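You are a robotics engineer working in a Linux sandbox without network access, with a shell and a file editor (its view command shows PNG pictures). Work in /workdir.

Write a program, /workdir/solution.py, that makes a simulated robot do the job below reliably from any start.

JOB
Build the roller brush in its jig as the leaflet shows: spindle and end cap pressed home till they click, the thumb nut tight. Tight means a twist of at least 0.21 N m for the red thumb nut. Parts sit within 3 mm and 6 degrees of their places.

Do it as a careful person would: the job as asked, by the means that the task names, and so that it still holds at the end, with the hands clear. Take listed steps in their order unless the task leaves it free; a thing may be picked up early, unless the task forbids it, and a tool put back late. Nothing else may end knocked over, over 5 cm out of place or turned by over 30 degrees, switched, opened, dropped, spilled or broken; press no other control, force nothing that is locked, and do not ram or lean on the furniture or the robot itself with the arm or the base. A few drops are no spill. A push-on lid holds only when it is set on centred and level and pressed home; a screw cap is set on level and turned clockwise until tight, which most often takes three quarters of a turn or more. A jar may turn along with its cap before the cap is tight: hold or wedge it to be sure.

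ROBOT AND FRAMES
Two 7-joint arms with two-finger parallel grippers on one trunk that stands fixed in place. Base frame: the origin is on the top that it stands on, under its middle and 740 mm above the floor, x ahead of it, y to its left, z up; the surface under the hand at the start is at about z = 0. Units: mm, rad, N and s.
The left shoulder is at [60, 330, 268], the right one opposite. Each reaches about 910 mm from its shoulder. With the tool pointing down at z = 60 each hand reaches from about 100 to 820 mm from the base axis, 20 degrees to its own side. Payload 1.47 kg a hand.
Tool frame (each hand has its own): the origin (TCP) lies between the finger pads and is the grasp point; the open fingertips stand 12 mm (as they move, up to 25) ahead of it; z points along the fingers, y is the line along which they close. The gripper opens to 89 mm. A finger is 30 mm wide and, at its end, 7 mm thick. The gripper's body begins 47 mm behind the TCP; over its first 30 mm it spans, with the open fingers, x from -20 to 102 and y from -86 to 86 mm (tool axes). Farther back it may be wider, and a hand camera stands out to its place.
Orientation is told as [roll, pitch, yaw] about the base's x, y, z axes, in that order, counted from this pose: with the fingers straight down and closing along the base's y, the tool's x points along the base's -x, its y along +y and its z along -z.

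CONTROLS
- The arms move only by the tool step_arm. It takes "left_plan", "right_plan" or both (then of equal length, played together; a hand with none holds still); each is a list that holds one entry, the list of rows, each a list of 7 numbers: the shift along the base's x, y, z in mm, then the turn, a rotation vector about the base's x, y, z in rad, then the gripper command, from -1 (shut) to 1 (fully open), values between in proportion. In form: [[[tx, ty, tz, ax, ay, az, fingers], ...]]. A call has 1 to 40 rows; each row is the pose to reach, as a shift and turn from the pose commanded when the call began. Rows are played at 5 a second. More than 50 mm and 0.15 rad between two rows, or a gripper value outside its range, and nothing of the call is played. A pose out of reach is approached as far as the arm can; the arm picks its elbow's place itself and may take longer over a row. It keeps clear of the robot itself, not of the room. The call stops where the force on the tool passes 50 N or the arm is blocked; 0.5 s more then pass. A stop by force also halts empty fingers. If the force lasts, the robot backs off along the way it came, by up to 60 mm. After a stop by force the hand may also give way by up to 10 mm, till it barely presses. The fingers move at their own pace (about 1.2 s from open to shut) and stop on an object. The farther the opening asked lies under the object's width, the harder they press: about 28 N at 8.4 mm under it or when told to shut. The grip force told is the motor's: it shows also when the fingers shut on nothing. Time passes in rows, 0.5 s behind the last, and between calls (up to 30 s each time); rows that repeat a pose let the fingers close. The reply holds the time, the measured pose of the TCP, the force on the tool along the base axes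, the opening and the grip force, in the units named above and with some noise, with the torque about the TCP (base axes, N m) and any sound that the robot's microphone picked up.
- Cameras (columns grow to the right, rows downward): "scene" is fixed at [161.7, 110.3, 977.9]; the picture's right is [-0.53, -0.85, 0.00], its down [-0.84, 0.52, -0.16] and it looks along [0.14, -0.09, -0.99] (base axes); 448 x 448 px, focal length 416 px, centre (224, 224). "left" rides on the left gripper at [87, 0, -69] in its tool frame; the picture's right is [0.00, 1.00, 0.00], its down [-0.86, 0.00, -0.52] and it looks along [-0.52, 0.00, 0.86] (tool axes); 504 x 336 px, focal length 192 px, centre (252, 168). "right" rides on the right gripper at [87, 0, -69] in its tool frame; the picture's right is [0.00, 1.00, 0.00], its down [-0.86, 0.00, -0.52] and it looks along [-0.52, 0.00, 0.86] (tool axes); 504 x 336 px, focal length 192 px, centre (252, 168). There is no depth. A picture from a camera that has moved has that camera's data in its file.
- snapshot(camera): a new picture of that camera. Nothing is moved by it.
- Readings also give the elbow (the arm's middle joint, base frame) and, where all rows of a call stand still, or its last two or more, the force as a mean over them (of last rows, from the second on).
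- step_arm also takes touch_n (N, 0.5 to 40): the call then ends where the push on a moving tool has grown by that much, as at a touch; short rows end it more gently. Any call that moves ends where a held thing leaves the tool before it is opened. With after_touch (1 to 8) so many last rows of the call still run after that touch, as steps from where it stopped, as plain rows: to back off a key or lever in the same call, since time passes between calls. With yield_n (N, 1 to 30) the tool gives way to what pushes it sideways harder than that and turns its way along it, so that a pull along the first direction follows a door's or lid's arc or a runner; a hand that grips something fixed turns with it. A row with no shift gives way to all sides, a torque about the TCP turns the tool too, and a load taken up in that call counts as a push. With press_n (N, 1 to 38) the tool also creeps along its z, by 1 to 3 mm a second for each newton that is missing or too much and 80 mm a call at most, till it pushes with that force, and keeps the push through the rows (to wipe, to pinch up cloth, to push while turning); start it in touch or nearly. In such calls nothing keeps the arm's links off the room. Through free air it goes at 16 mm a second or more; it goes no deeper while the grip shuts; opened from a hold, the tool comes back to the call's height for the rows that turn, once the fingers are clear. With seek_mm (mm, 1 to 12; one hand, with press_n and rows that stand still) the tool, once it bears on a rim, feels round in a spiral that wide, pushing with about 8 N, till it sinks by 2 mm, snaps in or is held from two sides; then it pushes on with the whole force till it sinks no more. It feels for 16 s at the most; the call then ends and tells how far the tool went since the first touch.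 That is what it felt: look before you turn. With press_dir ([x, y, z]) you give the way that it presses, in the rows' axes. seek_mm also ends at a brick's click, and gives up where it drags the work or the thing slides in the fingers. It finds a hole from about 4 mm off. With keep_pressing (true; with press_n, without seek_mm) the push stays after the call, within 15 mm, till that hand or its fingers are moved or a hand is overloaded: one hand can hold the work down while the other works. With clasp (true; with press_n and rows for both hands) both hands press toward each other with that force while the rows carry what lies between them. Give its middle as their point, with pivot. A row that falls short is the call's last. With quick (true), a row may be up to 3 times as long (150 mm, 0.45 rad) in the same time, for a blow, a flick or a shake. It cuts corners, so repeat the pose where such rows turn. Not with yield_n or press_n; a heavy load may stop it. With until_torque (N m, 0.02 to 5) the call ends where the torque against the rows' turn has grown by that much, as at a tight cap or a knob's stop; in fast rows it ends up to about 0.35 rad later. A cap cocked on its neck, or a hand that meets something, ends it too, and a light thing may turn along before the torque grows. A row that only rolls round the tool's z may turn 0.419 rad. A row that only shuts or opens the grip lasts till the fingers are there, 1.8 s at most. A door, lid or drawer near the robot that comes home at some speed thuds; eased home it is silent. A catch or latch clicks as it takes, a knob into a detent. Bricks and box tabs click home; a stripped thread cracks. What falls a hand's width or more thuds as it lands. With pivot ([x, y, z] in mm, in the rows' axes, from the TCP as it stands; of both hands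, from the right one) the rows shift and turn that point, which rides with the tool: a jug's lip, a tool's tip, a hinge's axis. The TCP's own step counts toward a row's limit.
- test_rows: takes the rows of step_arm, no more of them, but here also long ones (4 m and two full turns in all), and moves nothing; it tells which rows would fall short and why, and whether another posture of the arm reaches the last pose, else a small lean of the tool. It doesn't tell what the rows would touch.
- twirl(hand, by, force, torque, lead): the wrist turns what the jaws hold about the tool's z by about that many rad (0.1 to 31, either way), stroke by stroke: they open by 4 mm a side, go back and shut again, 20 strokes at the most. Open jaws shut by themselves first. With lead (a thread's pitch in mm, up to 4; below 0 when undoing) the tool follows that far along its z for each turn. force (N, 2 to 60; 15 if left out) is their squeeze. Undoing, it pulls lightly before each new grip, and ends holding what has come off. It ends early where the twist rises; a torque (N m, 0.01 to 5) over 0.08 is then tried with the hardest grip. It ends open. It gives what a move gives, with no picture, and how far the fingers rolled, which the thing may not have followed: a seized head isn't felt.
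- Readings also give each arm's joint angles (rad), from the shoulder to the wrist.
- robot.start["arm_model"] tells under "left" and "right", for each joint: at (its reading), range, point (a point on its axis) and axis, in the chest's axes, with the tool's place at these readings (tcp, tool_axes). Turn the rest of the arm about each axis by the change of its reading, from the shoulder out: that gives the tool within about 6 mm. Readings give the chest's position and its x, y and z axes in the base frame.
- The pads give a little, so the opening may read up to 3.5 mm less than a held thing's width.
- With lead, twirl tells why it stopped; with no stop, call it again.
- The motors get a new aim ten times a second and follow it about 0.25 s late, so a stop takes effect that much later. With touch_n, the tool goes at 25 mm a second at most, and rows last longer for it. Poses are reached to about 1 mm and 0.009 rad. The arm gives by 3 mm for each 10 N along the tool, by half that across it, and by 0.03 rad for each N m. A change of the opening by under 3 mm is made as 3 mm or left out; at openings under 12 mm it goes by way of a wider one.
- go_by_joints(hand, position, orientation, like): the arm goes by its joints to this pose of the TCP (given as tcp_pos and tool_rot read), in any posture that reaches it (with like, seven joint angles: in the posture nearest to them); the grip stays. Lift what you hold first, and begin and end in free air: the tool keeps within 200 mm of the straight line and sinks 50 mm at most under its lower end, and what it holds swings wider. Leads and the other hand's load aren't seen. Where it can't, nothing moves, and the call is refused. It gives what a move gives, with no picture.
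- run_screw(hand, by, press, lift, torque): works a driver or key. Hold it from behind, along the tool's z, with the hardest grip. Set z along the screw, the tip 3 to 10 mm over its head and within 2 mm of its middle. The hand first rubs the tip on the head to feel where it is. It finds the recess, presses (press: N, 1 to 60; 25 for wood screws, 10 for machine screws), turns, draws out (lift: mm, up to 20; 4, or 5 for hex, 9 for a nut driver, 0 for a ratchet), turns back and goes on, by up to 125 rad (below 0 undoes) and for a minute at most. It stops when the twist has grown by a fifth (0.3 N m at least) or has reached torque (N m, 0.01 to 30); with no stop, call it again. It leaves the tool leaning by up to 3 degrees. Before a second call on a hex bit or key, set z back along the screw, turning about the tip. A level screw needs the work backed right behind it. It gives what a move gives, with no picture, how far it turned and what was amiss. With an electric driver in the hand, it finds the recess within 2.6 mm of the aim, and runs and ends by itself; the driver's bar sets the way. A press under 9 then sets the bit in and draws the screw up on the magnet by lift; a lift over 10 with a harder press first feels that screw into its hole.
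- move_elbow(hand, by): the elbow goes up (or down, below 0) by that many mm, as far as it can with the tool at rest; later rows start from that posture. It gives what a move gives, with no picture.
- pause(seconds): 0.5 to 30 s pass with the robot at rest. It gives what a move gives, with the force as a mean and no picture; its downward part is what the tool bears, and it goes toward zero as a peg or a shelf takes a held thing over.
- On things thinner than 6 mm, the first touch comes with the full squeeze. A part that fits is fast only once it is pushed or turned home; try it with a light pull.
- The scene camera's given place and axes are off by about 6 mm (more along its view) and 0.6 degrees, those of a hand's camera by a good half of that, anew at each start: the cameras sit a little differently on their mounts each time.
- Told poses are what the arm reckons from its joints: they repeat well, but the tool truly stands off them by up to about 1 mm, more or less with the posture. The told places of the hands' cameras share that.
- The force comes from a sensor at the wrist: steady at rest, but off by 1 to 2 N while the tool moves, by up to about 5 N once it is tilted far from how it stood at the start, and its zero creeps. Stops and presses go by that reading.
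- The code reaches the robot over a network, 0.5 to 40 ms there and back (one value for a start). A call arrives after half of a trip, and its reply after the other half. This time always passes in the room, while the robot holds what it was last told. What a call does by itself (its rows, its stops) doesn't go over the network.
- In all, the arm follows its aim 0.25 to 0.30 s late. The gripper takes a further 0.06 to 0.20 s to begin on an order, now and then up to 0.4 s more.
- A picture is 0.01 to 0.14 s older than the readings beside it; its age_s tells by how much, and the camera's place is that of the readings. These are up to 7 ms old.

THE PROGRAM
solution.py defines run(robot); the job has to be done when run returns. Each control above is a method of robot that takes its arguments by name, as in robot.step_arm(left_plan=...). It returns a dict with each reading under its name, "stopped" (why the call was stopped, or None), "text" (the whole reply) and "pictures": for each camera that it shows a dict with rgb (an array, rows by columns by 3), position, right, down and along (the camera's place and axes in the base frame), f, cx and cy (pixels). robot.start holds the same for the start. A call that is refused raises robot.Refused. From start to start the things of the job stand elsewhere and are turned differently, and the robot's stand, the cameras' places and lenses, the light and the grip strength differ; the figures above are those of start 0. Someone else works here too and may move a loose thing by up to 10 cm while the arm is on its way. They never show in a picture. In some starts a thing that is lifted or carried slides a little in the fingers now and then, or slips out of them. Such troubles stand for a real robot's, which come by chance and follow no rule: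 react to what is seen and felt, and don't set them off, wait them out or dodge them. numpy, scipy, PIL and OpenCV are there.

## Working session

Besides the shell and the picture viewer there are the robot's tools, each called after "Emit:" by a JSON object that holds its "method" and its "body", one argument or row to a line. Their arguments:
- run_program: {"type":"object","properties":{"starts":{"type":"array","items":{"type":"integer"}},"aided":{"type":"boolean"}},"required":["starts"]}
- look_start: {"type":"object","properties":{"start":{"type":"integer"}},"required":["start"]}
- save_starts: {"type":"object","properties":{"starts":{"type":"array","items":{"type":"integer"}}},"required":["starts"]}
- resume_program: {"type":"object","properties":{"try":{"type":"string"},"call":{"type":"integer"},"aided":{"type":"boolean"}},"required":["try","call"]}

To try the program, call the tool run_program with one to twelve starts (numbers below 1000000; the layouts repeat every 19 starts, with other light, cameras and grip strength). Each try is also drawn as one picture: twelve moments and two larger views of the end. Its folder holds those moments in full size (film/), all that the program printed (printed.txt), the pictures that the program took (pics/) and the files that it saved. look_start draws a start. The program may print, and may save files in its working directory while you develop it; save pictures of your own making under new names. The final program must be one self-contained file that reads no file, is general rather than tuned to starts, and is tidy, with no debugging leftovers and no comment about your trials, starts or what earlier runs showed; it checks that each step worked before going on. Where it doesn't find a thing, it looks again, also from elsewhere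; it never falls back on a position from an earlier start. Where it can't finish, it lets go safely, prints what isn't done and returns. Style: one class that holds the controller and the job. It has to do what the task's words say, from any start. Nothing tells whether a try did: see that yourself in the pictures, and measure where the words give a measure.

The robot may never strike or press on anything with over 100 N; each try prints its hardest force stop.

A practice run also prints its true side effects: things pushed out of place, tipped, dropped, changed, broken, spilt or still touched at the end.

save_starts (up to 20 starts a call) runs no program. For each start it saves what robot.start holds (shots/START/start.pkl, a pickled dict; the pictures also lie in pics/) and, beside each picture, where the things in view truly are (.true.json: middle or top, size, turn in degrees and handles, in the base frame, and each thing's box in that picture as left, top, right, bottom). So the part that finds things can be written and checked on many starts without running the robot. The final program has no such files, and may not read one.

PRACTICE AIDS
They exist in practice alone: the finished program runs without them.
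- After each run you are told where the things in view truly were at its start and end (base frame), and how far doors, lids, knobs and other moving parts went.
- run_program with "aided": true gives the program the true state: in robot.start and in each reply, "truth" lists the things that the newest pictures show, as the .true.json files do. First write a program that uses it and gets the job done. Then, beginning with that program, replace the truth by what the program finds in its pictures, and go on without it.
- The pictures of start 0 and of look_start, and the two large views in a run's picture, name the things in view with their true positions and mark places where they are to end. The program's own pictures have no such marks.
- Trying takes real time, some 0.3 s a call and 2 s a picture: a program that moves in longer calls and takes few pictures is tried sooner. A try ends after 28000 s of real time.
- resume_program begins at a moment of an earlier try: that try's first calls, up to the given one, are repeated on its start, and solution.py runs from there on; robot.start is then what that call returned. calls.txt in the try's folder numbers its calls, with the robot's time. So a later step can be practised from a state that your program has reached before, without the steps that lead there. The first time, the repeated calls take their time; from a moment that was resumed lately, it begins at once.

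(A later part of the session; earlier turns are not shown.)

```bash
cd /workdir && sed -n 1,480p core.py
```

```text
"""Builds the roller brush in its jig, guided by the hand cameras and the wrist force sensors.

Lengths are in mm and angles in rad. A pose is [x, y, z, yaw, lean]: the tool points down, leans
about the line along which its fingers close, and is turned about the vertical.
"""
import itertools
import math
from collections import namedtuple

import cv2
import numpy as np
from scipy import ndimage
from scipy.optimize import least_squares
from scipy.spatial.transform import Rotation

Kind = namedtuple("Kind", "radius height bore sides tips tint spread light")
# bore, sides: inradius and number of sides of the hole (0: round); tips: height of the fingertips
# over the underside in a grip; tint, spread, light: colour and brightness against the table top.
KINDS = {
    "disc": Kind(27, 8, 7.3, 0, 2, (-.03, .075), .05, (-.2, .6)),
    "green": Kind(26, 20, 6.25, 6, 4, (-.75, -.47), .3, (-2, 0)),
    "blue": Kind(26, 20, 6.25, 6, 4, (-.55, .58), .3, (-2, 0)),
    "orange": Kind(26, 20, 6.25, 6, 4, (.56, -.69), .35, (-2, 0)),
    "spacer": Kind(15, 10, 7.3, 0, 2, (-.05, .1), .08, (-1.2, -.05)),
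    "nut": Kind(14, 12, 4.2, 0, 3, (.68, -.09), .3, (-2, .3)),
    "bearing": Kind(11, 7, 4, 0, 1, (-.02, .06), .13, (-2.5, 1.5)),
    "cap": Kind(16, 19, 0, 0, 4, (-.04, .11), .1, (-2.5, -.6)),
    "spindle": Kind(6, 212, 0, 0, 147, (-.02, .06), .13, (-2.5, 1.5)),
    "jig": Kind(38, 30, 6.2, 6, 0, (-.03, .1), .075, (-.8, 1.5)),
    "block": Kind(35, 26, 0, 0, 0, (.24, -.24), .14, (-1.6, .1)),
}
STACK = ["disc", "green", "spacer", "blue", "spacer", "orange", "spacer", "blue", "spacer", "green", "disc"]
ORDER = ["spindle"] + STACK + ["nut", "bearing", "cap"]
OBLONG = {"jig": [(38, 38), (12, 59)], "block": [(60, 35)]}  # half sides of their rectangles
# Place along the block, height of the underside, and radius and height over that of the steel rim that shows.
IN_BLOCK = {"spindle": (25, 6, 12, 25), "bearing": (-35, 36, 11, 7)}
COLLAR_TOP, HEX_TOP, THREAD_TOP, CAP_SEAT, SPINDLE_TOP = 35, 182, 200, 205, 220  # heights in the jig
NUT_PITCH, NUT_TORQUE = 1.25, .3
PALM_CLEAR = 181  # the lowest that the TCP can go on the spindle's axis
FOOT_IN = 186  # the TCP gets lower than this only with the held spindle's foot in a hole

SIDE = {"left": 1, "right": -1}
SHOULDER = {hand: np.array([60., 330. * side]) for hand, side in SIDE.items()}
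PARK = {hand: np.array([330, 500 * side, 340, 1.2 * side, 0]) for hand, side in SIDE.items()}
SURVEY = {"left": [(290, 500, 1., .45), (450, 450, .8, .35), (470, 190, .2, .35), (280, 170, 0, .45)],
          "right": [(280, -310, -.4, .45), (450, -290, -.4, .35), (460, -60, 0, .35), (290, -60, 0, .45)]}
WRIST = 247  # from the TCP back to the wrist's middle
TRAVEL_Z = 290
LEANS = (0, -.36, -.55, .45, .8)
RING_LEAN = -.82  # at this lean the hand's body clears the spindle
TILT_LEANS = (-.55, 1.02)  # a right angle apart; at both, the camera and the hand's body clear the table
OPEN = 89.
FORCE_LIMIT = 50
GIVE = np.array([.15, .15, .3])  # how far an upright hand gives for each N
TAU = 2 * math.pi


class Setback(Exception):
    """A step went wrong in a way that another attempt may mend."""


def attitude(yaw, lean=0., roll=0.):
    """The tool's axes, as columns, in the base frame."""
    return Rotation.from_euler("xyz", [roll, lean, yaw]).as_matrix() @ np.diag([-1., 1, -1])


def wrap(angle, period=TAU):
    return (angle + period / 2) % period - period / 2


def heading(angle):
    return np.array([np.cos(angle), np.sin(angle)])


def tip_length(gap):
    """How far the fingertips stand ahead of the TCP at this opening."""
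    return float(np.interp(gap, [0, 12, 30, 40, 54, 70, 89], [24.3, 25.1, 24.9, 24.2, 22.1, 18.6, 12]))


class BrushBuilder:
    def __init__(self, robot):
        self.robot = robot
        self.now = dict(robot.start)
        self.gap = dict.fromkeys(SIDE, OPEN)
        self.active = None
        self.holding = None  # name of the part in the active hand
        self.fitter = None  # the hand that has left the part in work on the spindle
        self.clicked = False
        self.held = None  # the middle of its underside, in the tool's axes
        self.taken_at = None  # the pose in which it was gripped
        self.mount = {hand: np.zeros(6) for hand in SIDE}  # each camera's error, in its tool's axes
        self.table_tint = {}
        self.jig = None
        self.socket = {}  # the jig's socket [x, y, yaw of a flat] as each arm reckons it
        self.block = None
        self.loose = []  # (name, xy) of the parts on the table
        self.mirages = []  # places where a closer look showed no part
        self.dropped = set()  # names of the parts that have slipped out of the fingers
        self.strayed = False  # whether the bearing is to be sought on the table
        self.misses = []  # (hand, pose) of the grasps that went wrong
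        self.clutter = np.zeros((0, 3))
        self.todo = list(ORDER)
        self.stack_top = COLLAR_TOP
        self.surveys = 0

    def note(self, *words):
        pass

    # ---------------------------------------------------------------- motion

    def call(self, control, **arguments):
        reply = getattr(self.robot, control)(**arguments)
        self.now.update(reply)
        self.clicked |= "heard: snap" in reply["text"] or "heard: click" in reply["text"]
        return reply

    def tcp(self, hand):
        return np.array(self.now[hand + "_tcp_pos"], float)

    def axes(self, hand):
        return attitude(*self.now[hand + "_tool_rot"][::-1])

    def pose(self, hand):
        """The hand's pose, its yaw counted on through the wrist's whole range."""
        _, lean, yaw = self.now[hand + "_tool_rot"]
        rough = self.yaw_at(hand, self.tcp(hand), self.now[hand + "_joint angles"][6] + math.pi)
        return np.r_[self.tcp(hand), rough + wrap(yaw - rough), lean]

    def width(self, hand):
        return self.now[hand + "_grip_width"]

    @staticmethod
    def polar(hand, xy):
        dx, dy = np.asarray(xy)[:2] - SHOULDER[hand]
        return np.array([math.hypot(dx, dy), math.atan2(dy, dx)])

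    def yaw_at(self, hand, xy, turn):
        """The yaw at which the wrist's last joint stands `turn` (0 to 2 pi) from the start of its range."""
        return self.polar(hand, xy)[1] + SIDE[hand] * turn

    def turn_at(self, hand, xy, yaw):
        return SIDE[hand] * (yaw - self.polar(hand, xy)[1])

    def line(self, start, path, stride=45., swing=.14):
        """The poses along a path, in steps small enough for one row each."""
        poses = []
        for goal in np.array(path, float):
            change = goal - start
            steps = math.ceil(max(np.linalg.norm(change[:3]) / stride, np.linalg.norm(change[3:]) / swing, 1))
            poses += [start + change * (i + 1) / steps for i in range(steps)]
            start = goal
        return poses

    def rows(self, hand, poses):
        """The shifts and turns that lead from the present pose to these, a turn counted on past half a circle."""
        place, axes, rows, last = self.tcp(hand), self.axes(hand), [], np.array([0., 0, 0, 1])
        for pose in poses:
            quat = Rotation.from_matrix(attitude(*pose[3:]) @ axes.T).as_quat()
            last = quat if quat @ last > 0 else -quat
            sine = np.linalg.norm(last[:3]) + 1e-12
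            rows.append(np.r_[pose[:3] - place, last[:3] / sine * 2 * math.atan2(sine, last[3])])
        return rows

    def step(self, hand, rows, **options):
        """Plays rows of shifts and turns; returns why they were stopped, or None."""
        plan = [[*map(float, row), 2 * self.gap[hand] / OPEN - 1] for row in rows]
        stopped = self.call("step_arm", **{hand + "_plan": [plan]}, **options)["stopped"]
        stopped and self.note("stopped", stopped[:100], self.tcp(hand), self.now[hand + "_ft_force"], self.now[hand + "_torque"])
        if self.holding and self.width(hand) < self.gap[hand] + 3:
            lost, self.holding = self.holding, None
            self.dropped.add(lost)
            raise Setback(f"the {lost} slipped out of the fingers")
        return stopped

    def play(self, hand, rows, touch=None):
        """Plays rows to their end or, with `touch` (N), to a contact."""
        stopped = self.step(hand, rows, **({"touch_n": touch} if touch and touch < FORCE_LIMIT else {}))
        if stopped and not (touch and "force" in stopped):
            raise Setback(f"the {hand} arm stopped: {stopped}")

    def go(self, hand, *path, hold=0):
        poses = self.line(self.pose(hand), path)
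        poses += poses[-1:] * hold
        while poses:
            poses = self.line(self.pose(hand), poses)
            self.play(hand, self.rows(hand, poses[:40]))
            poses = poses[40:]
        error = np.abs(self.pose(hand) - path[-1])
        if error[:3].max() > 8 or error[3:].max() > .1:
            raise Setback(f"the {hand} arm fell short")

    def nudge(self, hand, x=0., y=0., z=0., turn=0., stride=45., hold=0, touch=None):
        """A straight move from where the hand was last sent."""
        change = np.array([x, y, z, 0, 0, turn])
        rows = self.line(np.zeros(6), [change], stride)
        self.play(hand, rows + rows[-1:] * hold, touch)

    def aim(self, hand, within=.35):
        """Brings the held part over the socket."""
        for _ in range(5):
            error = self.socket[hand][:2] - self.part(hand)[:2]
            self.note("aim", error.round(2))
            if np.linalg.norm(error) < within:
                return
            self.nudge(hand, *error)

    def route(self, hand, start, goal):
        """Up to the travel height, round the arm's own column to above the goal, and down."""
        start, goal = np.array(start, float), np.array(goal, float)
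        ends = [np.r_[self.polar(hand, pose), max(pose[2], TRAVEL_Z), pose[3:]] for pose in (start, goal)]
        steps = math.ceil(max(np.linalg.norm((goal - start)[:2]) / 170, 1))
        arc = [np.r_[SHOULDER[hand] + p[0] * heading(p[1]), p[2:]] for p in np.linspace(*ends, steps + 1)]
        path = arc + [goal]
        return [b for a, b in zip([start] + path, path) if np.abs(b - a).max() > 1e-6] or [goal]

    def elbow_aside(self, hand):
        """How far the elbow has swung out of the upright plane through the shoulder and the wrist."""
        across = heading(self.polar(hand, self.tcp(hand) - WRIST * self.axes(hand)[:, 2])[1] + TAU / 4)
        return abs((self.now[hand + "_elbow"][:2] - SHOULDER[hand]) @ across)

    def travel(self, hand, goal, hold=0):
        """Takes a hand over its goal and feels its way down, with the elbow up so that the forearm stays clear."""
        if self.active not in (None, hand):
            self.park(self.active)
        self.active, drop = hand, max(TRAVEL_Z - goal[2], 0)
        self.go(hand, *self.route(hand, self.pose(hand), np.add(goal, [0, 0, drop, 0, 0])), hold=hold)
        if self.elbow_aside(hand) > 130:
            self.note("elbow aside", hand, round(self.elbow_aside(hand)), self.pose(hand).round(2))
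            self.call("move_elbow", hand=hand, by=300)
            self.note("elbow raised", round(self.elbow_aside(hand)), self.now[hand + "_elbow"], self.pose(hand).round(2))
        if drop:
            self.nudge(hand, *(goal[:3] - self.tcp(hand)), hold=hold, touch=8)
            self.note("down", round(self.elbow_aside(hand)), (self.pose(hand) - goal).round(2))
            if self.tcp(hand)[2] > goal[2] + 4:
                raise Setback(f"the {hand} hand met something on its way down")

    def park(self, hand):
        self.travel(hand, PARK[hand])
        self.active = None

    def unwind(self, hand):
        """Parks the arm with its elbow up and its wrist in the turn that yaw_at counts from."""
        side, pose = SIDE[hand], PARK[hand]
        posture = [-side * self.polar(hand, pose)[1], -.3, 0, 1.9, 0, 1.2, self.turn_at(hand, pose, pose[3]) - math.pi]
        self.call("go_by_joints", hand=hand, position=pose[:3].tolist(), orientation=[0, 0, float(pose[3])],
                  like=posture)

    def reaches(self, hand, path):
        if self.active not in (None, hand):
            self.park(self.active)
        rows = [[*map(float, row), 1] for row in self.rows(hand, self.line(self.pose(hand), path, 250, 1.))]
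        text = self.robot.test_rows(**{hand + "_plan": [rows]})["text"]
        "every row is in reach" not in text and self.note("test", hand, np.round(path[-1], 2), text[-170:])
        return "every row is in reach" in text

    def grip(self, hand, gap):
        self.gap[hand] = min(max(gap, 0), OPEN)
        self.nudge(hand)

    def force(self, hand):
        return np.array(self.now[hand + "_ft_force"], float)

    def press(self, hand, force, shift=(0, 0), turns=(0,) * 4):
        """Presses down with this force through a sideways shift and these turns, and keeps up the push."""
        self.step(hand, [[*shift, 0, 0, 0, turn] for turn in turns], press_n=force, keep_pressing=True)
        self.note("press", force, np.round(shift, 1), self.tcp(hand), self.force(hand), self.clicked)

    def push_home(self, hand, deep_enough=0.):
        """Pushes harder and harder till a click is heard or the TCP is deep enough, then eases off.

        Under the load the arm gives sideways, which would jam the part, so it is steered back all along.
        """
        start = self.tcp(hand)

        def relief():
            return (start - self.tcp(hand)) * [1, 1, 0] + GIVE * self.force(hand)

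        def home():
            return self.clicked or self.tcp(hand)[2] < deep_enough

        for force in (8, 14, 20, 25, 30, 35, 38, 38):
            if not home():
                self.press(hand, force, relief()[:2])
        if not home():
            self.nudge(hand, z=-12, stride=.8, touch=FORCE_LIMIT)
        for _ in range(5):
            if np.linalg.norm(self.force(hand)) > 5:
                self.nudge(hand, *relief(), touch=FORCE_LIMIT)
        self.note("unloaded", self.tcp(hand), self.force(hand), self.clicked)

    # ---------------------------------------------------------------- seeing

    def look(self, hand, tag=""):
        picture = self.call("snapshot", camera=hand)["pictures"][hand]
        colour = np.log(cv2.GaussianBlur(picture["rgb"].astype(np.float32), (0, 0), 1.) + 6)
        return dict(picture, hand=hand, tcp=self.tcp(hand), axes=self.axes(hand), gap=self.width(hand),
                    light=colour.mean(2), tint=colour[..., [0, 2]] - colour[..., [1]])

    def camera(self, view, mount=None):
        """The camera's true place and axes (rows: right, down, along)."""
        mount = self.mount[view["hand"]] if mount is None else mount
        turn = Rotation.from_rotvec(view["axes"] @ mount[3:]).as_matrix()
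        axes = np.array([view["right"], view["down"], view["along"]])
        return view["position"] + view["axes"] @ mount[:3], axes @ turn.T

    def project(self, view, points, mount=None):
        place, axes = self.camera(view, mount)
        seen = (np.asarray(points, float) - place) @ axes.T
        return seen[..., :2] * view["f"] / np.maximum(seen[..., 2:], 1e-3) + [view["cx"], view["cy"]]

    def sample(self, view, image, x, y, z):
        """The image's values where it shows these points."""
        pixels = (self.project(view, np.stack(np.broadcast_arrays(x, y, z), -1)) - .5).clip(-9, 999).astype(np.float32)
        return cv2.remap(image.astype(np.float32), pixels[..., 0], pixels[..., 1], cv2.INTER_LINEAR)

    @staticmethod
    def commonest_tint(views):
        tints = np.concatenate([view["tint"][:185:2, 100:400:2].reshape(-1, 2) for view in views])
        counts, reds, blues = np.histogram2d(*tints.T, bins=100, range=[[-.5, .5]] * 2)
        i, j = np.unravel_index(ndimage.gaussian_filter(counts, 1).argmax(), counts.shape)
        tint = np.array([reds[i], blues[j]])
        for _ in range(4):
            tint = tints[np.linalg.norm(tints - tint, axis=1) < .025].mean(0)
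        return tint

    def study(self, view):
        """Marks the bare table top, and counts tint and brightness from it."""
        tint = view["tint"] - self.table_tint[view["hand"]]
        row, column = np.indices(view["light"].shape)
        clear = (row < 185) | ((row < 295) & (abs(column - view["cx"]) < .7 * view["gap"]))  # not the hand itself
        bare = (np.linalg.norm(cv2.blur(tint, (3, 3)), axis=2) < .03) & clear
        bare = cv2.morphologyEx(bare.astype(np.float32), cv2.MORPH_OPEN, np.ones((3, 3)))
        usual = (view["light"] * bare).sum() / (bare.sum() + 1)
        table = (cv2.blur(view["light"] * bare, (61, 61)) + .02 * usual) / (cv2.blur(bare, (61, 61)) + .02)
        light = view["light"] - table
        return dict(view, light=light, tint=tint, clear=clear, bare=(bare > 0) & (light > -.7))

    @staticmethod
    def coloured(view, name):
        kind = KINDS[name]
        return ((np.linalg.norm(view["tint"] - kind.tint, axis=2) < kind.spread) & view["clear"] & ~view["bare"]
                & (view["light"] > kind.light[0]) & (view["light"] < kind.light[1]))

    def spot(self, views, name, centre=(310, 120), span=(390, 640), on_rim=False):
        """Patches of a thing's colour and outline on the bare table, as (score, [x, y, yaw]), best first."""
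        kind, cell = KINDS[name], 4. if name in OBLONG else 2.5
        rectangles = [(kind.radius, kind.height / 2)] if on_rim else OBLONG.get(name)
        level = kind.radius if on_rim else 7 if name == "jig" else kind.height / 2
        x, y = np.meshgrid(*[np.arange(c - s, c + s, cell) for c, s in zip(centre, span)], indexing="ij")
        size = int((2 * kind.radius + 20) / cell)
        a, b = np.mgrid[-size:size + 1, -size:size + 1] * cell
        yaws, shapes = [0.], [np.hypot(a, b) - kind.radius]
        if rectangles:
            yaws = np.radians(np.arange(0, 180, 10))
            shapes = [np.min([np.maximum(abs(a * c + b * s) - length, abs(b * c - a * s) - width)
                              for length, width in rectangles], axis=0) for c, s in map(heading, yaws)]

        def mean(image, region):
            return cv2.filter2D(image, -1, (region / region.sum()).astype(np.float32))

        scores = []
        for view in views:
            own, bare, clear = (self.sample(view, image, x, y, level)
                                for image in (self.coloured(view, name), view["bare"], view["clear"]))
            scores.append([])
            for shape in shapes:
                core, rim = (shape < -1.5) & (np.hypot(a, b) >= kind.bore), (shape > 5) & (shape < 17)
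                if name == "block":  # wood is told by its size alone, as other things may stand close by
                    score = (mean(own, core) - 3 * mean(own, rim)) * mean(clear, rim)
                else:
                    alone = np.minimum(1, 2.2 * mean(bare, rim) / np.maximum(mean(clear, rim), .5))
                    score = (mean(own, core) - (3 if on_rim else 1) * mean(own, rim)) * alone
                scores[-1].append(ndimage.gaussian_filter(score, 1))
        scores = np.sort(scores, axis=0)[-2:].mean(0)
        best = scores.max(0)
        peaks = np.argwhere((best == ndimage.maximum_filter(best, int(2.5 * kind.radius / cell))) & (best > .3))
        found = [(float(best[i, j]), np.array([x[i, j], y[i, j], yaws[scores[:, i, j].argmax()]])) for i, j in peaks]
        return sorted(found, key=lambda item: -item[0])

    @staticmethod
    def outline(radius, sides, yaw, count=48):
        """Points and outward normals of a circle, or of a hexagon with a flat facing `yaw`."""
        if sides:
            angles = np.repeat(yaw + np.arange(sides) * TAU / sides, count // sides)
            along = np.tile(np.linspace(-.42, .42, count // sides), sides)[:, None]
        else:
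            angles, along = np.arange(count) * TAU / count, 0
        normals = np.stack([np.cos(angles), np.sin(angles)], 1)
        return radius * (normals + along * normals[:, ::-1] * [-1, 1]), normals

    def fit(self, view, centre, radius, sides=0, search=8., image=None):
        """Fits a level outline near `centre` that is brighter outside, in the picture or in `image`.

        Returns its centre, the yaw of a flat, and how much of it shows as an edge (0 to 1).
        """
        cell, half = .25, 1.2 * radius + search + 1
        ticks = np.arange(-half, half, cell)
        image = view["rgb"].mean(2) if image is None else image
        grey = self.sample(view, image, centre[0] + ticks[:, None], centre[1] + ticks, centre[2])
        slopes = [np.tanh(4 / cell * ndimage.gaussian_filter(np.log(grey + 8), 2, order=order))
                  for order in ((1, 0), (0, 1))]
        size, best = int(1.2 * radius / cell) + 3, (-1e9,)
        for yaw in np.radians(np.arange(0, 60, 6) if sides else [0]):
            points, normals = self.outline(radius, sides, yaw, 96)
            cells = tuple(np.round(points / cell).astype(int).T + size)
            total = 0
            for slope, part in zip(slopes, normals.T):
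                pattern = np.zeros((2 * size + 1,) * 2, np.float32)
                np.add.at(pattern, cells, part / len(part))
                total = total + cv2.matchTemplate(slope, pattern, cv2.TM_CCORR)
            if total.max() > best[0]:
                best = total.max(), (np.array(np.unravel_index(total.argmax(), total.shape)) + size) * cell - half, yaw
        score, middle, yaw = best
        for reach in (1.5, 1.2, 1.):
            points, normals = self.outline(radius, sides, yaw)
            across = np.arange(-reach - .5, reach + .51, .1)
            probes = (middle + points)[:, None] + across[:, None] * normals[:, None]
            profiles = ndimage.map_coordinates(grey, np.moveaxis((probes + half) / cell, -1, 0), order=1)
            rise = np.maximum(ndimage.gaussian_filter1d(profiles, 2, axis=1, order=1), 0)[:, 5:-5]
            strength = rise.max(1)
            rise = np.maximum(rise - strength[:, None] / 2, 0)
            offsets = rise @ across[5:-5] / (rise.sum(1) + 1e-9)
            weights = trust = np.minimum(strength / (np.median(strength) + 1e-9), 1)
            model = np.column_stack([normals, np.ones(len(points)), (points * normals[:, ::-1]) @ [1, -1]])
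            for _ in range(4):
                step = np.linalg.lstsq(model * weights[:, None], offsets * weights, rcond=1e-6)[0]
                weights = trust / np.hypot(1, (offsets - model @ step) / .15)
            middle, radius, yaw = middle + step[:2], radius + step[2], yaw + step[3]
        self.note("fit", (centre[:2] + middle).round(2), "off", middle.round(2), "r %.2f yaw %.1f score %.2f res %.3f" % (radius, np.degrees(yaw) % 60, score, np.median(abs(offsets - model @ step))))
        return np.r_[centre[:2] + middle, centre[2]], yaw, score

    def finger_shift(self, views):
        """The camera's offset on its mount, from where the dark fingertips show against these backgrounds."""
        view, inner = views[0], OPEN / 2
        grey = cv2.GaussianBlur(np.max([each["rgb"].mean(2) for each in views], axis=0), (0, 0), 1.)
        edges = ([(x, inner, 10.6, -1) for x in range(-13, 15, 4)] + [(-14.3, inner, z, -1) for z in range(-11, 11, 3)]
                 + [(15.7, inner + 7, z, 1) for z in range(1, 11, 3)])
        x, y, z, outward = np.array([(x, side * y, z, side * out) for x, y, z, out in edges for side in (1, -1)]).T
        shift = np.zeros(3)
        for step in (1.2, .2):
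            shifts = shift + step * np.mgrid[-11:12, -11:12, -11:12].reshape(3, -1).T
            probes = [np.stack([x, y + away * outward, z], 1) - shifts[:, None] for away in (.7, -.7)]
            beside, on = (self.sample(view, grey, *(view["tcp"] + points @ view["axes"].T).T) for points in probes)
            shift = shifts[np.tanh(2 * (beside - on) / np.median(grey)).sum(0).argmax()]
        return shift

    def photograph_table(self):
        """Pictures of the whole table; each round is taken from other places."""
        nudge = np.array([(0, 0), (-45, 50), (15, -55), (-60, -30)][self.surveys % 4])
        self.surveys += 1
        views = []
        for hand in SIDE:
            taken = []
            self.grip(hand, OPEN)
            for x, y, yaw, lean in SURVEY[hand]:
                self.travel(hand, [*(nudge + (x, y)), 340, yaw, lean], hold=1)
                taken.append(self.look(hand, "survey"))
            if hand not in self.table_tint:
                self.table_tint[hand] = self.commonest_tint(taken)
                self.mount[hand][:3] = self.finger_shift(taken)
                self.note("fingers", hand, self.mount[hand])
            views += map(self.study, taken)
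        return views

    def gaps_in_wood(self, views, block):
        """How plainly the steel parts show on the wood, if the block stands like this."""
        rings, total = heading(np.linspace(0, TAU, 24))[:, None] * [[7], [18]], 0
        for view, name in itertools.product(views, IN_BLOCK):
            along, underside, _, height = IN_BLOCK[name]
            x, y = (block[:2] + along * heading(block[2]))[:, None, None] + rings
            inside, around = self.sample(view, self.coloured(view, "block"), x, y, underside + height - 3).mean(1)
            total += around - inside
        return total

    def find_block(self, views, near=None):
        """Sets the block's place, with its yaw pointing at the spindle's end; tells whether it was seen."""
        spots = self.spot(views, "block") if near is None else self.spot(views, "block", near, (180, 180))
        found = self.likeliest([spot for spot in spots if near is None or math.dist(spot[1][:2], near[:2]) < 115], 45)
        if found and "spindle" in self.todo:
            self.block = max(found[0], found[0] + [0, 0, math.pi], key=lambda block: self.gaps_in_wood(views, block))
```

```bash
cd /workdir && sed -n 480,900p core.py
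```

```text
            self.block = max(found[0], found[0] + [0, 0, math.pi], key=lambda block: self.gaps_in_wood(views, block))
        elif found:
            self.block = np.r_[found[0][:2], near[2] + wrap(found[0][2] - near[2], math.pi)]
        return bool(found)

    @staticmethod
    def covers(name, place, xy, margin=0):
        """Whether the jig or the block, standing at this place, covers the point."""
        along, across = (abs((xy[:2] - place[:2]) @ heading(place[2] + turn)) for turn in (0, TAU / 4))
        return any(along < length + margin and across < width + margin for length, width in OBLONG[name])

    def off_table(self, xy):
        """Whether this place is taken by the jig, the camera's pole or an arm's column."""
        return (self.covers("jig", self.jig, xy, 4) or math.hypot(*xy[:2]) < 55
                or any(math.dist(xy[:2], column) < 66 for column in SHOULDER.values()))

    def likeliest(self, found, within=15):
        """The places of these (score, place), best first; one that failed a closer look counts for less."""
        def merit(item):
            return item[0] - .3 * any(math.dist(item[1][:2], xy) < within for xy in self.mirages)

        return [place for _, place in sorted(found, key=merit, reverse=True)]

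    def candidates(self, views, name, least, *region):
        """Where these pictures show a part of this kind that isn't known yet, likeliest first."""
        found = [(score, place[:2]) for score, place in self.spot(views, name, *region)
                 if score > least and not self.off_table(place)
                 and all(math.dist(place[:2], xy) > 18 for _, xy in self.loose)]
        self.note("spots", name, [(round(s, 2), p.round().tolist()) for s, p in found[:5]])
        return self.likeliest(found)

    def standing(self, views, name, *region):
        """Where these pictures show a part of this kind on its rim, as [x, y, yaw of its faces], likeliest first."""
        flat, found = self.spot(views, name, *region), []
        for score, place in self.spot(views, name, *region, on_rim=True):
            rivals = [other for other, xy in flat if math.dist(place[:2], xy[:2]) < KINDS[name].radius + 10]
            if score > max([.55, *rivals]) and not self.off_table(place):
                found.append(place)
        return found

    @staticmethod
    def open_table(view):
        """The wide stretches of bare table top; a small patch of its colour may be something white."""
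        bare = view["bare"] & (cv2.blur(view["tint"][..., 1], (7, 7)) < .018)
        patches, _ = ndimage.label(ndimage.binary_opening(bare, np.ones((5, 5))))
        return (patches > 0) & (np.bincount(patches.ravel())[patches] > 500)

    def map_table(self, views):
        """Finds the block, the loose parts and whatever else stands tall on the table."""
        self.find_block(views, None if "spindle" in self.todo else self.block)
        self.loose = []
        names = ["green", "blue", "orange", "nut", "disc", "cap", "spacer"]
        for name in names + ["bearing"] * self.strayed:
            found = self.candidates(views, name, .55 if name == "bearing" else .3)
            self.loose += [(name, xy) for xy in found[:self.todo.count(name)]]
        x, y = np.mgrid[-60:700:8., -520:760:8.]
        hidden = (x > 60) | (abs(y) > 460)
        known = [(xy, 45) for _, xy in self.loose] + [(xy, 90) for xy in (*SHOULDER.values(), (0, 0), self.jig)]
        for centre, radius in known + [(self.block, 70)] * (self.block is not None):
            hidden &= np.hypot(x - centre[0], y - centre[1]) > radius
        open_table = [self.open_table(view) for view in views]
        heights = np.zeros(x.shape)
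        for z, top in ((0, 0), (45, 0), (70, 100), (100, 130), (130, 165), (165, 210), (210, 265)):
            hidden &= ~np.any([self.sample(view, mask, x, y, z) > .5 for view, mask in zip(views, open_table)], axis=0)
            heights[ndimage.binary_opening(hidden, np.ones((3, 3)))] = top
        heights = ndimage.grey_closing(heights, 11)
        self.clutter = np.stack([x, y, heights], -1)[heights > 0]
        self.note("map", self.block, [(n, xy.round().tolist()) for n, xy in self.loose])

    def calibrate(self, hand):
        """Finds the camera's error and the socket's place together, from views all round the socket."""
        jig, sights = KINDS["jig"], []
        socket, shift = np.r_[self.jig[:2], jig.height], self.mount[hand][:3]

        def misfit(unknowns):
            errors = [self.project(view, unknowns[6:], unknowns[:6]) - pixel for view, pixel, _ in sights]
            return np.r_[np.ravel(errors) / .2, (unknowns[:3] - shift) / 1.5, unknowns[3:6] / .008,
                         (unknowns[8] - jig.height) / .3]

        self.grip(hand, OPEN)
        for turn, stations in ((4.2, ((0, 100), (0, 25), (0, 200))), (2.6, ((0, 25),)),
                               (1.1, ((0, 200), (50, 100), (-50, 100), (0, 25)))):
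            yaw = self.yaw_at(hand, socket, turn)
            above = np.r_[socket[:2], TRAVEL_Z, yaw, 0]
            if not self.reaches(hand, self.route(hand, self.pose(hand), above)):
                continue
            self.travel(hand, above)
            for aside, height in stations:
                pose = np.r_[socket[:2] + aside * heading(yaw + TAU / 4), jig.height + height, yaw, 0]
                if self.clearance(hand, pose, OPEN, self.obstacles(pose)) < 2:
                    continue
                self.go(hand, pose, hold=1)
                view = self.look(hand, "socket")
                centre, _, score = self.fit(view, socket, jig.bore, 6, search=14 if len(sights) < 3 else 8)
                if score > .4:
                    sights.append((view, self.project(view, centre), height))
                    solved = least_squares(misfit, np.r_[self.mount[hand], socket], loss="soft_l1", x_scale="jac").x
                    self.mount[hand], socket = solved[:6], solved[6:]
        if len(sights) >= 4:
            nearest = min(height for _, _, height in sights)
            flats = [self.fit(view, socket, jig.bore, 6, search=2)[1]
                     for view, _, height in sights if height == nearest]
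            self.socket[hand] = np.r_[socket[:2], np.angle(np.exp(6j * np.array(flats)).sum()) / 6]
            self.jig[:2] = socket[:2]
            self.note("calibrated", hand, self.socket[hand].round(3), self.mount[hand].round(4), misfit(solved).round(1))

    # ---------------------------------------------------------------- planning

    def obstacles(self, near, spare=None):
        """Points on everything that a hand could meet near this place, but for the part at `spare`."""
        def drum(xy, radius, *heights):
            rings = [self.outline(r, 0, 0, int(r * 1.3) + 4)[0] for r in np.arange(radius, 0, -10)]
            return np.array([[*point, z] for point in np.vstack(rings) + xy[:2] for z in heights])

        def slab(place, half_length, half_width, *heights):
            a, b = (np.linspace(-half, half, int(half / 3) + 2) for half in (half_length, half_width))
            along, across = heading(place[2]), heading(place[2] + TAU / 4)
            return np.array([[*(place[:2] + i * along + j * across), z] for i in a for j in b for z in heights])

        points = [self.clutter, drum(np.zeros(2), 50, 20, 45), slab(np.array([-17., 0, 0]), 93, 30, 88, 112),
                  slab(self.jig, 38, 38, 6), slab(self.jig, 12, 59, 12), drum(self.jig, 30, 15, 30)]
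        points += [drum(np.array([-.23 * (z - 110), 0]), 15, z) for z in range(120, 500, 20)]
        for column in SHOULDER.values():
            points += [drum(column, 63, 15), drum(column, 48, *range(40, 340, 40))]
        if "spindle" not in self.todo:
            points += [drum(self.jig, 27, *np.arange(self.stack_top, 30, -15)), drum(self.jig, 7, *range(228, 30, -15))]
        things = [(xy, KINDS[name].radius, [KINDS[name].height]) for name, xy in self.loose]
        if self.block is not None:
            points.append(slab(self.block, 60, 35, 26))
            things.append((self.in_block("bearing"), 11, [43]))
            if "spindle" in self.todo:
                things.append((self.in_block("spindle"), 8, range(220, 30, -15)))
        points += [drum(xy, radius, *heights) for xy, radius, heights in things
                   if spare is None or np.linalg.norm(xy[:2] - spare[:2]) > 15]
        points = np.vstack(points)
        return points[np.linalg.norm(points[:, :2] - near[:2], axis=1) < np.where(points[:, 2] > 100, 480, 300)]

    def clearance(self, hand, pose, gap, points):
        """The least room round the hand as it comes along its own axis to this pose."""
        axes, inner = attitude(*pose[3:]), gap / 2
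        x, y, z = ((points - pose[:3]) @ axes).T
        y = abs(y)
        # x from, x to, |y| from, |y| to, foremost z: fingers, knuckles, body, camera, wrist
        boxes = [(-15, 15, inner - 7, inner + 11, 25), (-17, 17, inner, inner + 27, -18),
                 (-22, 22, -9, inner + 46, -43), (-28, 28, -9, 59, -43), (-42, 42, -9, 59, -76), (-64, 0, -9, 34, -76),
                 (72, 122, -9, 24, -56), (0, 96, -9, 24, -84), (-48, 48, -9, 48, -150)]
        room = min(np.max([x0 - x, x - x1, y0 - y, y - y1, z - front], axis=0).min(initial=99)
                   for x0, x1, y0, y1, front in boxes)
        inward = np.r_[-heading(self.polar(hand, pose)[1]), 0]
        joint = pose[:3] - WRIST * axes[:, 2] + 70 * np.cross(axes[:, 2], np.cross(inward, axes[:, 2]))
        tall = points[(points[:, 0] > 150) & (points[:, 2] > 100)]
        for along in (0, 60, 120, 180):  # the forearm, whose way to the elbow is known less and less well
            centre = joint + along * (.8 * inward + [0, 0, .6])
            room = min(room, np.linalg.norm(tall - centre, axis=1).min(initial=999) - 58 - .3 * along)
        return room

    @staticmethod
    def grasp_pose(name, place, yaw, lean):
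        """The pose in which the fingertips hold a part whose underside has its middle at `place`."""
        kind, axes = KINDS[name], attitude(yaw, lean)
        corner = 15 * np.clip(lean / .52, -1, 1)  # a leaning finger grips with its lower corner
        touch = place + [0, 0, kind.tips + (15 - abs(corner)) * abs(math.sin(lean))]
        return np.r_[touch + corner * axes[:, 0] - tip_length(2 * kind.radius) * axes[:, 2], yaw, lean]

    @staticmethod
    def backed(pose, distance):
        return pose - np.r_[distance * attitude(*pose[3:])[:, 2], 0, 0]

    @staticmethod
    def opening(name):
        return 40. if name == "spindle" else 2. * KINDS[name].radius + 14

    def in_block(self, name):
        along, underside = IN_BLOCK[name][:2]
        return np.r_[self.block[:2] + along * heading(self.block[2]), underside]

    def like_a_miss(self, hand, pose):
        """The cost of a grasp for being like those that went wrong at this place."""
        return sum(5 + 5 * (abs(wrap(pose[3] - miss[3], math.pi)) < .5) for other, miss in self.misses
                   if other == hand and pose[4] == miss[4] and math.dist(pose[:2], miss[:2]) < 25)

    def grasps(self, name, place, hands, leans, flat=None, slides=()):
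        """The poses in which these hands could hold a part at `place`, as (cost, hand, pose, room), handiest first.

        With `slides`, an upright hand may also hold it that far off the middle of its fingers.
        """
        points, choices = self.obstacles(place, spare=place), []
        lifts = (0, 7) if 15 < KINDS[name].height < 25 else (0,)  # a tall part may be gripped higher up
        stances = [(lean, 0) for lean in leans] + [(0, slide) for slide in slides]
        for hand in hands:
            distance = self.polar(hand, place)[0]
            other_column = math.dist(place[:2], SHOULDER[hand] * [1, -1])
            turns = np.arange(.3, TAU - .25, TAU / 36)
            if flat is not None:
                turns = (self.turn_at(hand, place, flat + TAU / 4) + np.arange(6) * TAU / 6) % TAU
            turns = turns[(turns > .25) & (turns < TAU - .25)]
            for turn, (lean, slide), lift in itertools.product(turns, stances, lifts):
                wrist = np.linalg.norm([distance, 0] + WRIST * math.sin(lean) * heading(turn))
                if other_column > 150 and 212 < wrist < 680 and (lean <= 0 or (distance < 420 and wrist < 520)):
                    yaw = self.yaw_at(hand, place, turn)
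                    pose = self.grasp_pose(name, place + np.r_[slide * heading(yaw), lift], yaw, lean)
                    room = self.clearance(hand, pose, self.opening(name), points)
                    cost = (8 * bool(lean or slide or hand not in self.socket) + (2 if lean > 0 else 5) * abs(lean)
                            + .3 * abs(slide) + .4 * lift + .4 * abs(turn - 1.2) + .5 * (hand != self.active)
                            + 12 * (other_column < 215)
                            + max(wrist - 560, 240 - wrist, 0) / 20 - min(room, 12) / 3 + (10 - 2 * room) * (room < 0))
                    choices.append((cost + self.like_a_miss(hand, pose), hand, pose, room))
        return sorted(choices, key=lambda choice: choice[0])

    def reachable(self, choices, least_room, lead_in=()):
        """The first of these choices, as (hand, pose), that the arm can reach and leave again, or None."""
        tried = []
        for _, hand, pose, room in choices:
            alike = (hand == other and np.abs(pose - failed)[3:].max() < .2 for other, failed in tried)
            if room < least_room or any(alike):
                continue
            way_in = self.route(hand, lead_in[-1] if lead_in else self.pose(hand), self.backed(pose, 90))
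            if self.reaches(hand, [*lead_in, *way_in, pose, *way_in[:-3:-1]]):
                self.note("plan", hand, pose.round(2), "turn %.1f room %.1f cost %.1f" % (self.turn_at(hand, pose, pose[3]), room, _))
                return hand, pose
            tried.append((hand, pose))
        return None

    def plan_grasp(self, name, place):
        """The handiest hand and pose that reach the part and keep clear of all else."""
        if name == "spindle":
            choices = self.grasps(name, place, self.socket, (0,), self.block[2])
        else:
            choices = self.grasps(name, place, SIDE, LEANS, slides=(-8, 8))
        plan = self.reachable(choices, -15)
        if plan is None:
            self.mirages.append(place[:2])
            raise Setback(f"no hand reaches the {name}")
        return plan

    # ---------------------------------------------------------------- picking

    def tip_over(self, name, place):
        """Sweeps a fingertip across the top of a part on its rim, so that it falls flat; tells whether it did so."""
        kind = KINDS[name]
        height = 2 * kind.radius - kind.tips - 9
        self.forget(place)
        choices = self.grasps(name, np.r_[place[:2], height], SIDE, LEANS)
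        plan = self.reachable([choice for choice in choices if abs(wrap(choice[2][3] - place[2], math.pi)) < .1], -15)
        self.note("tip over", name, place, plan)
        if plan is None:
            return False
        hand, pose = plan
        self.gap[hand] = self.opening(name)
        self.travel(hand, self.backed(pose, 90), hold=1)
        seen = self.standing([self.study(self.look(hand, "rim " + name))], name, place, (50, 50))
        if not seen or math.dist(seen[0][:2], place[:2]) > 20:
            return False
        xy, yaw = seen[0][:2], pose[3] + wrap(seen[0][2] - pose[3], math.pi)
        pose = self.grasp_pose(name, np.r_[xy, height], yaw, pose[4])
        sweep, around = heading(yaw + TAU / 4), self.obstacles(xy)[:, :2] - xy
        sweep = max(sweep, -sweep, key=lambda way: np.linalg.norm(around - 2 * kind.radius * way, axis=1).min())
        self.go(hand, self.backed(pose, 30))
        self.nudge(hand, *(pose[:3] - self.tcp(hand)), touch=4)
        self.nudge(hand, *sweep * (self.gap[hand] / 2 + kind.radius), touch=4)
        self.note("swept", seen[0], sweep, self.tcp(hand), self.now["stopped"])
        self.go(hand, self.backed(self.pose(hand), 90))
        return True

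    def survey(self):
        """Maps the table anew; a dropped part that has come to stand on its rim is laid flat."""
        names = sorted(self.dropped.intersection(self.todo).difference(IN_BLOCK))
        for _ in range(4):
            views = self.photograph_table()
            self.map_table(views)
            if not any(self.tip_over(name, place) for name in names for place in self.standing(views, name)[:2]):
                return

    def expected(self, name):
        """Where the underside of the next part of this kind should be."""
        for _ in range(3):
            places = [xy for other, xy in self.loose if other == name]
            if places:
                xy = min(places, key=lambda xy: math.dist(xy, self.jig[:2]))
                return np.r_[xy, KINDS["block"].height * (name == "bearing" and self.covers("block", self.block, xy))]
            if name in IN_BLOCK and self.block is not None:
                return self.in_block(name)
            self.survey()
        raise Setback(f"no {name} is to be seen")

    def forget(self, place):
        self.loose = [(name, xy) for name, xy in self.loose if np.linalg.norm(xy - place[:2]) > 15]

    def steel_rim(self, view, name, place, search=11, least=.2):
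        """The place of the spindle or the bearing, by its steel rim on the wood."""
        radius, height = IN_BLOCK[name][2:]
        redness = 100 * np.exp(view["tint"][..., 0] - view["tint"][..., 1])
        centre, _, score = self.fit(view, place + [0, 0, height], radius, search=search, image=redness)
        self.note("rim", name, centre.round(1), round(score, 2))
        return np.r_[centre[:2], place[2]] if score > least else None

    def sight_on_block(self, view, name):
        """Where the part is on the block, or None; a dropped bearing may lie beside its peg."""
        if not self.find_block([view], self.block):
            return None
        seen = self.steel_rim(view, name, self.in_block(name))
        if name == "bearing" and (seen is None or name in self.dropped):
            lying = self.steel_rim(view, name, np.r_[self.block[:2], KINDS["block"].height], 50, .45)
            beside = lying is not None and math.dist(lying[:2], self.in_block(name)[:2]) > 13
            if beside and self.covers("block", self.block, lying):
                self.loose.append((name, lying[:2]))
                return lying
        return seen

    def sight(self, hand, name, place):
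        """Looks for the part from close by. Returns where it is now, or None."""
        view, kind = self.study(self.look(hand, "sight " + name)), KINDS[name]
        self.forget(place)
        if place[2] > 0:
            seen = self.sight_on_block(view, name)
            if seen is None and name == "spindle":
                self.mirages.append(self.block[:2])
            return seen
        least = .4 if self.pose(hand)[4] < -.1 else .5  # a slanting view shows more of its side than of its top
        near = self.candidates([view], name, least, place, (60, 60))
        xy = next((xy for xy in near if math.dist(xy, place[:2]) < 15), None)
        if xy is None:
            self.mirages.append(place[:2])
            moved = self.candidates([view], name, .6, place, (130, 130))
            if not moved:
                return None
            place = xy = moved[0]
        centre, _, score = self.fit(view, np.r_[xy, kind.height], kind.bore or kind.radius, kind.sides, search=6)
        xy = (centre if score > .4 else place)[:2]
        self.loose.append((name, xy))
        return np.r_[xy, 0]

    def pick(self, name):
        """Grips a part of this kind; returns the hand."""
        kind = KINDS[name]
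        for _ in range(6):
            place = self.expected(name)
            hand, pose = self.plan_grasp(name, place)
            self.gap[hand] = self.opening(name)
            self.misses.append((hand, pose))
            self.travel(hand, self.backed(pose, 90), hold=1)
            seen = self.sight(hand, name, place)
            if seen is None:
                self.strayed = name == "bearing" and bool(place[2])
                self.survey()
            elif np.linalg.norm(seen - place) < 10:
                break
            else:
                self.misses.pop()
        else:
            raise Setback(f"the {name} isn't where it was seen")
        pose[:3] += seen - place
        self.go(hand, self.backed(pose, 45 if name == "spindle" else 30))
        self.nudge(hand, *(pose[:3] - self.tcp(hand)), touch=6)
        if self.tcp(hand)[2] > pose[2] + 3:
            self.go(hand, self.backed(pose, 90))
            raise Setback(f"the {hand} hand didn't get down to the {name}")
        if name == "spindle":
            closer = self.steel_rim(self.study(self.look(hand, "collar")), name, seen)
            seen = seen if closer is None else closer
        self.grip(hand, 2 * kind.radius - 12)
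        held = (seen - self.tcp(hand)) @ self.axes(hand)
        self.note("gripped", name, self.width(hand), held.round(2), self.pose(hand).round(2))
        if not -3 < self.width(hand) - 2 * kind.radius < 1.2:
            self.grip(hand, self.opening(name))
            self.go(hand, self.backed(pose, 90))
            self.mirages.append(seen[:2])
            raise Setback(f"the fingers didn't close on the {name}")
        self.misses.pop()
        self.forget(seen)
        self.holding, self.held, self.taken_at = name, held * [1, 0, 1], self.pose(hand)
        return hand

    def release(self, hand):
        name, self.holding = self.holding, None
        self.grip(hand, self.opening(name))
        self.note("released", name, self.tcp(hand), [l for l in self.now["text"].split("\n") if "heard" in l])

    def free_spots(self, name, near):
        """Other free spots on the table from which an upright hand can take a part to the jig, nearest first."""
        spots = [np.array([x, y, 0.]) for x in range(130, 470, 20) for y in range(-320, 600, 20)
                 if math.dist((x, y), near[:2]) > 25 and math.dist((x, y), self.jig[:2]) > 110]
        for spot in sorted(spots, key=lambda spot: math.dist(spot[:2], near[:2])):
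            takers = [hand for hand in self.socket if 250 < self.polar(hand, spot)[0] < 600]
            if takers and np.linalg.norm((self.obstacles(spot) - spot)[:, :2], axis=1).min() > KINDS[name].radius + 18:
                if any(cost < 2 and room > 8 for cost, *_, room in self.grasps(name, spot, takers, (0,))):
                    yield spot

    def plan_aside(self, hand, away):
        """The nearest free spot to which the held part can be taken by way of `away`, and the pose there."""
        lean = min(LEANS, key=lambda lean: abs(lean - away[4]))
        for spot in self.free_spots(self.holding, self.tcp(hand)):
            choices = self.grasps(self.holding, spot, [hand], (lean,))
            plan = self.reachable([choice for choice in choices if abs(choice[2][3] - away[3]) < 2.6], 6, [away])
            if plan:
                self.note("aside", spot)
                return spot, plan[1]
        raise Setback(f"there is no room to put the {self.holding} down")

    def set_down(self, hand, spot, pose):
        """Lowers the held part to this spot; tells whether it met the table there, and nothing else."""
        pose = np.r_[spot - attitude(*pose[3:]) @ self.held, pose[3:]]
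        self.travel(hand, self.backed(pose, 90))
        self.go(hand, self.backed(pose, 35))
        self.nudge(hand, *(pose[:3] - self.tcp(hand) - [0, 0, 2]), touch=4)
        if self.tcp(hand)[2] > pose[2] + 6:
            self.clutter = np.vstack([self.clutter, spot + [0, 0, 20]])
            return False
        return True

    def set_aside(self, hand):
        """Puts the held part down where it can be taken upright; a spot that proves to be taken is left."""
        for _ in range(3):
            away = self.backed(self.pose(hand), 90 * (self.tcp(hand)[2] < 100))
            spot, pose = self.plan_aside(hand, away)
            self.go(hand, away)
            if self.set_down(hand, spot, pose):
                break
        self.loose.append((self.holding, spot[:2]))
        self.release(hand)
        self.go(hand, self.backed(self.pose(hand), 90))
```

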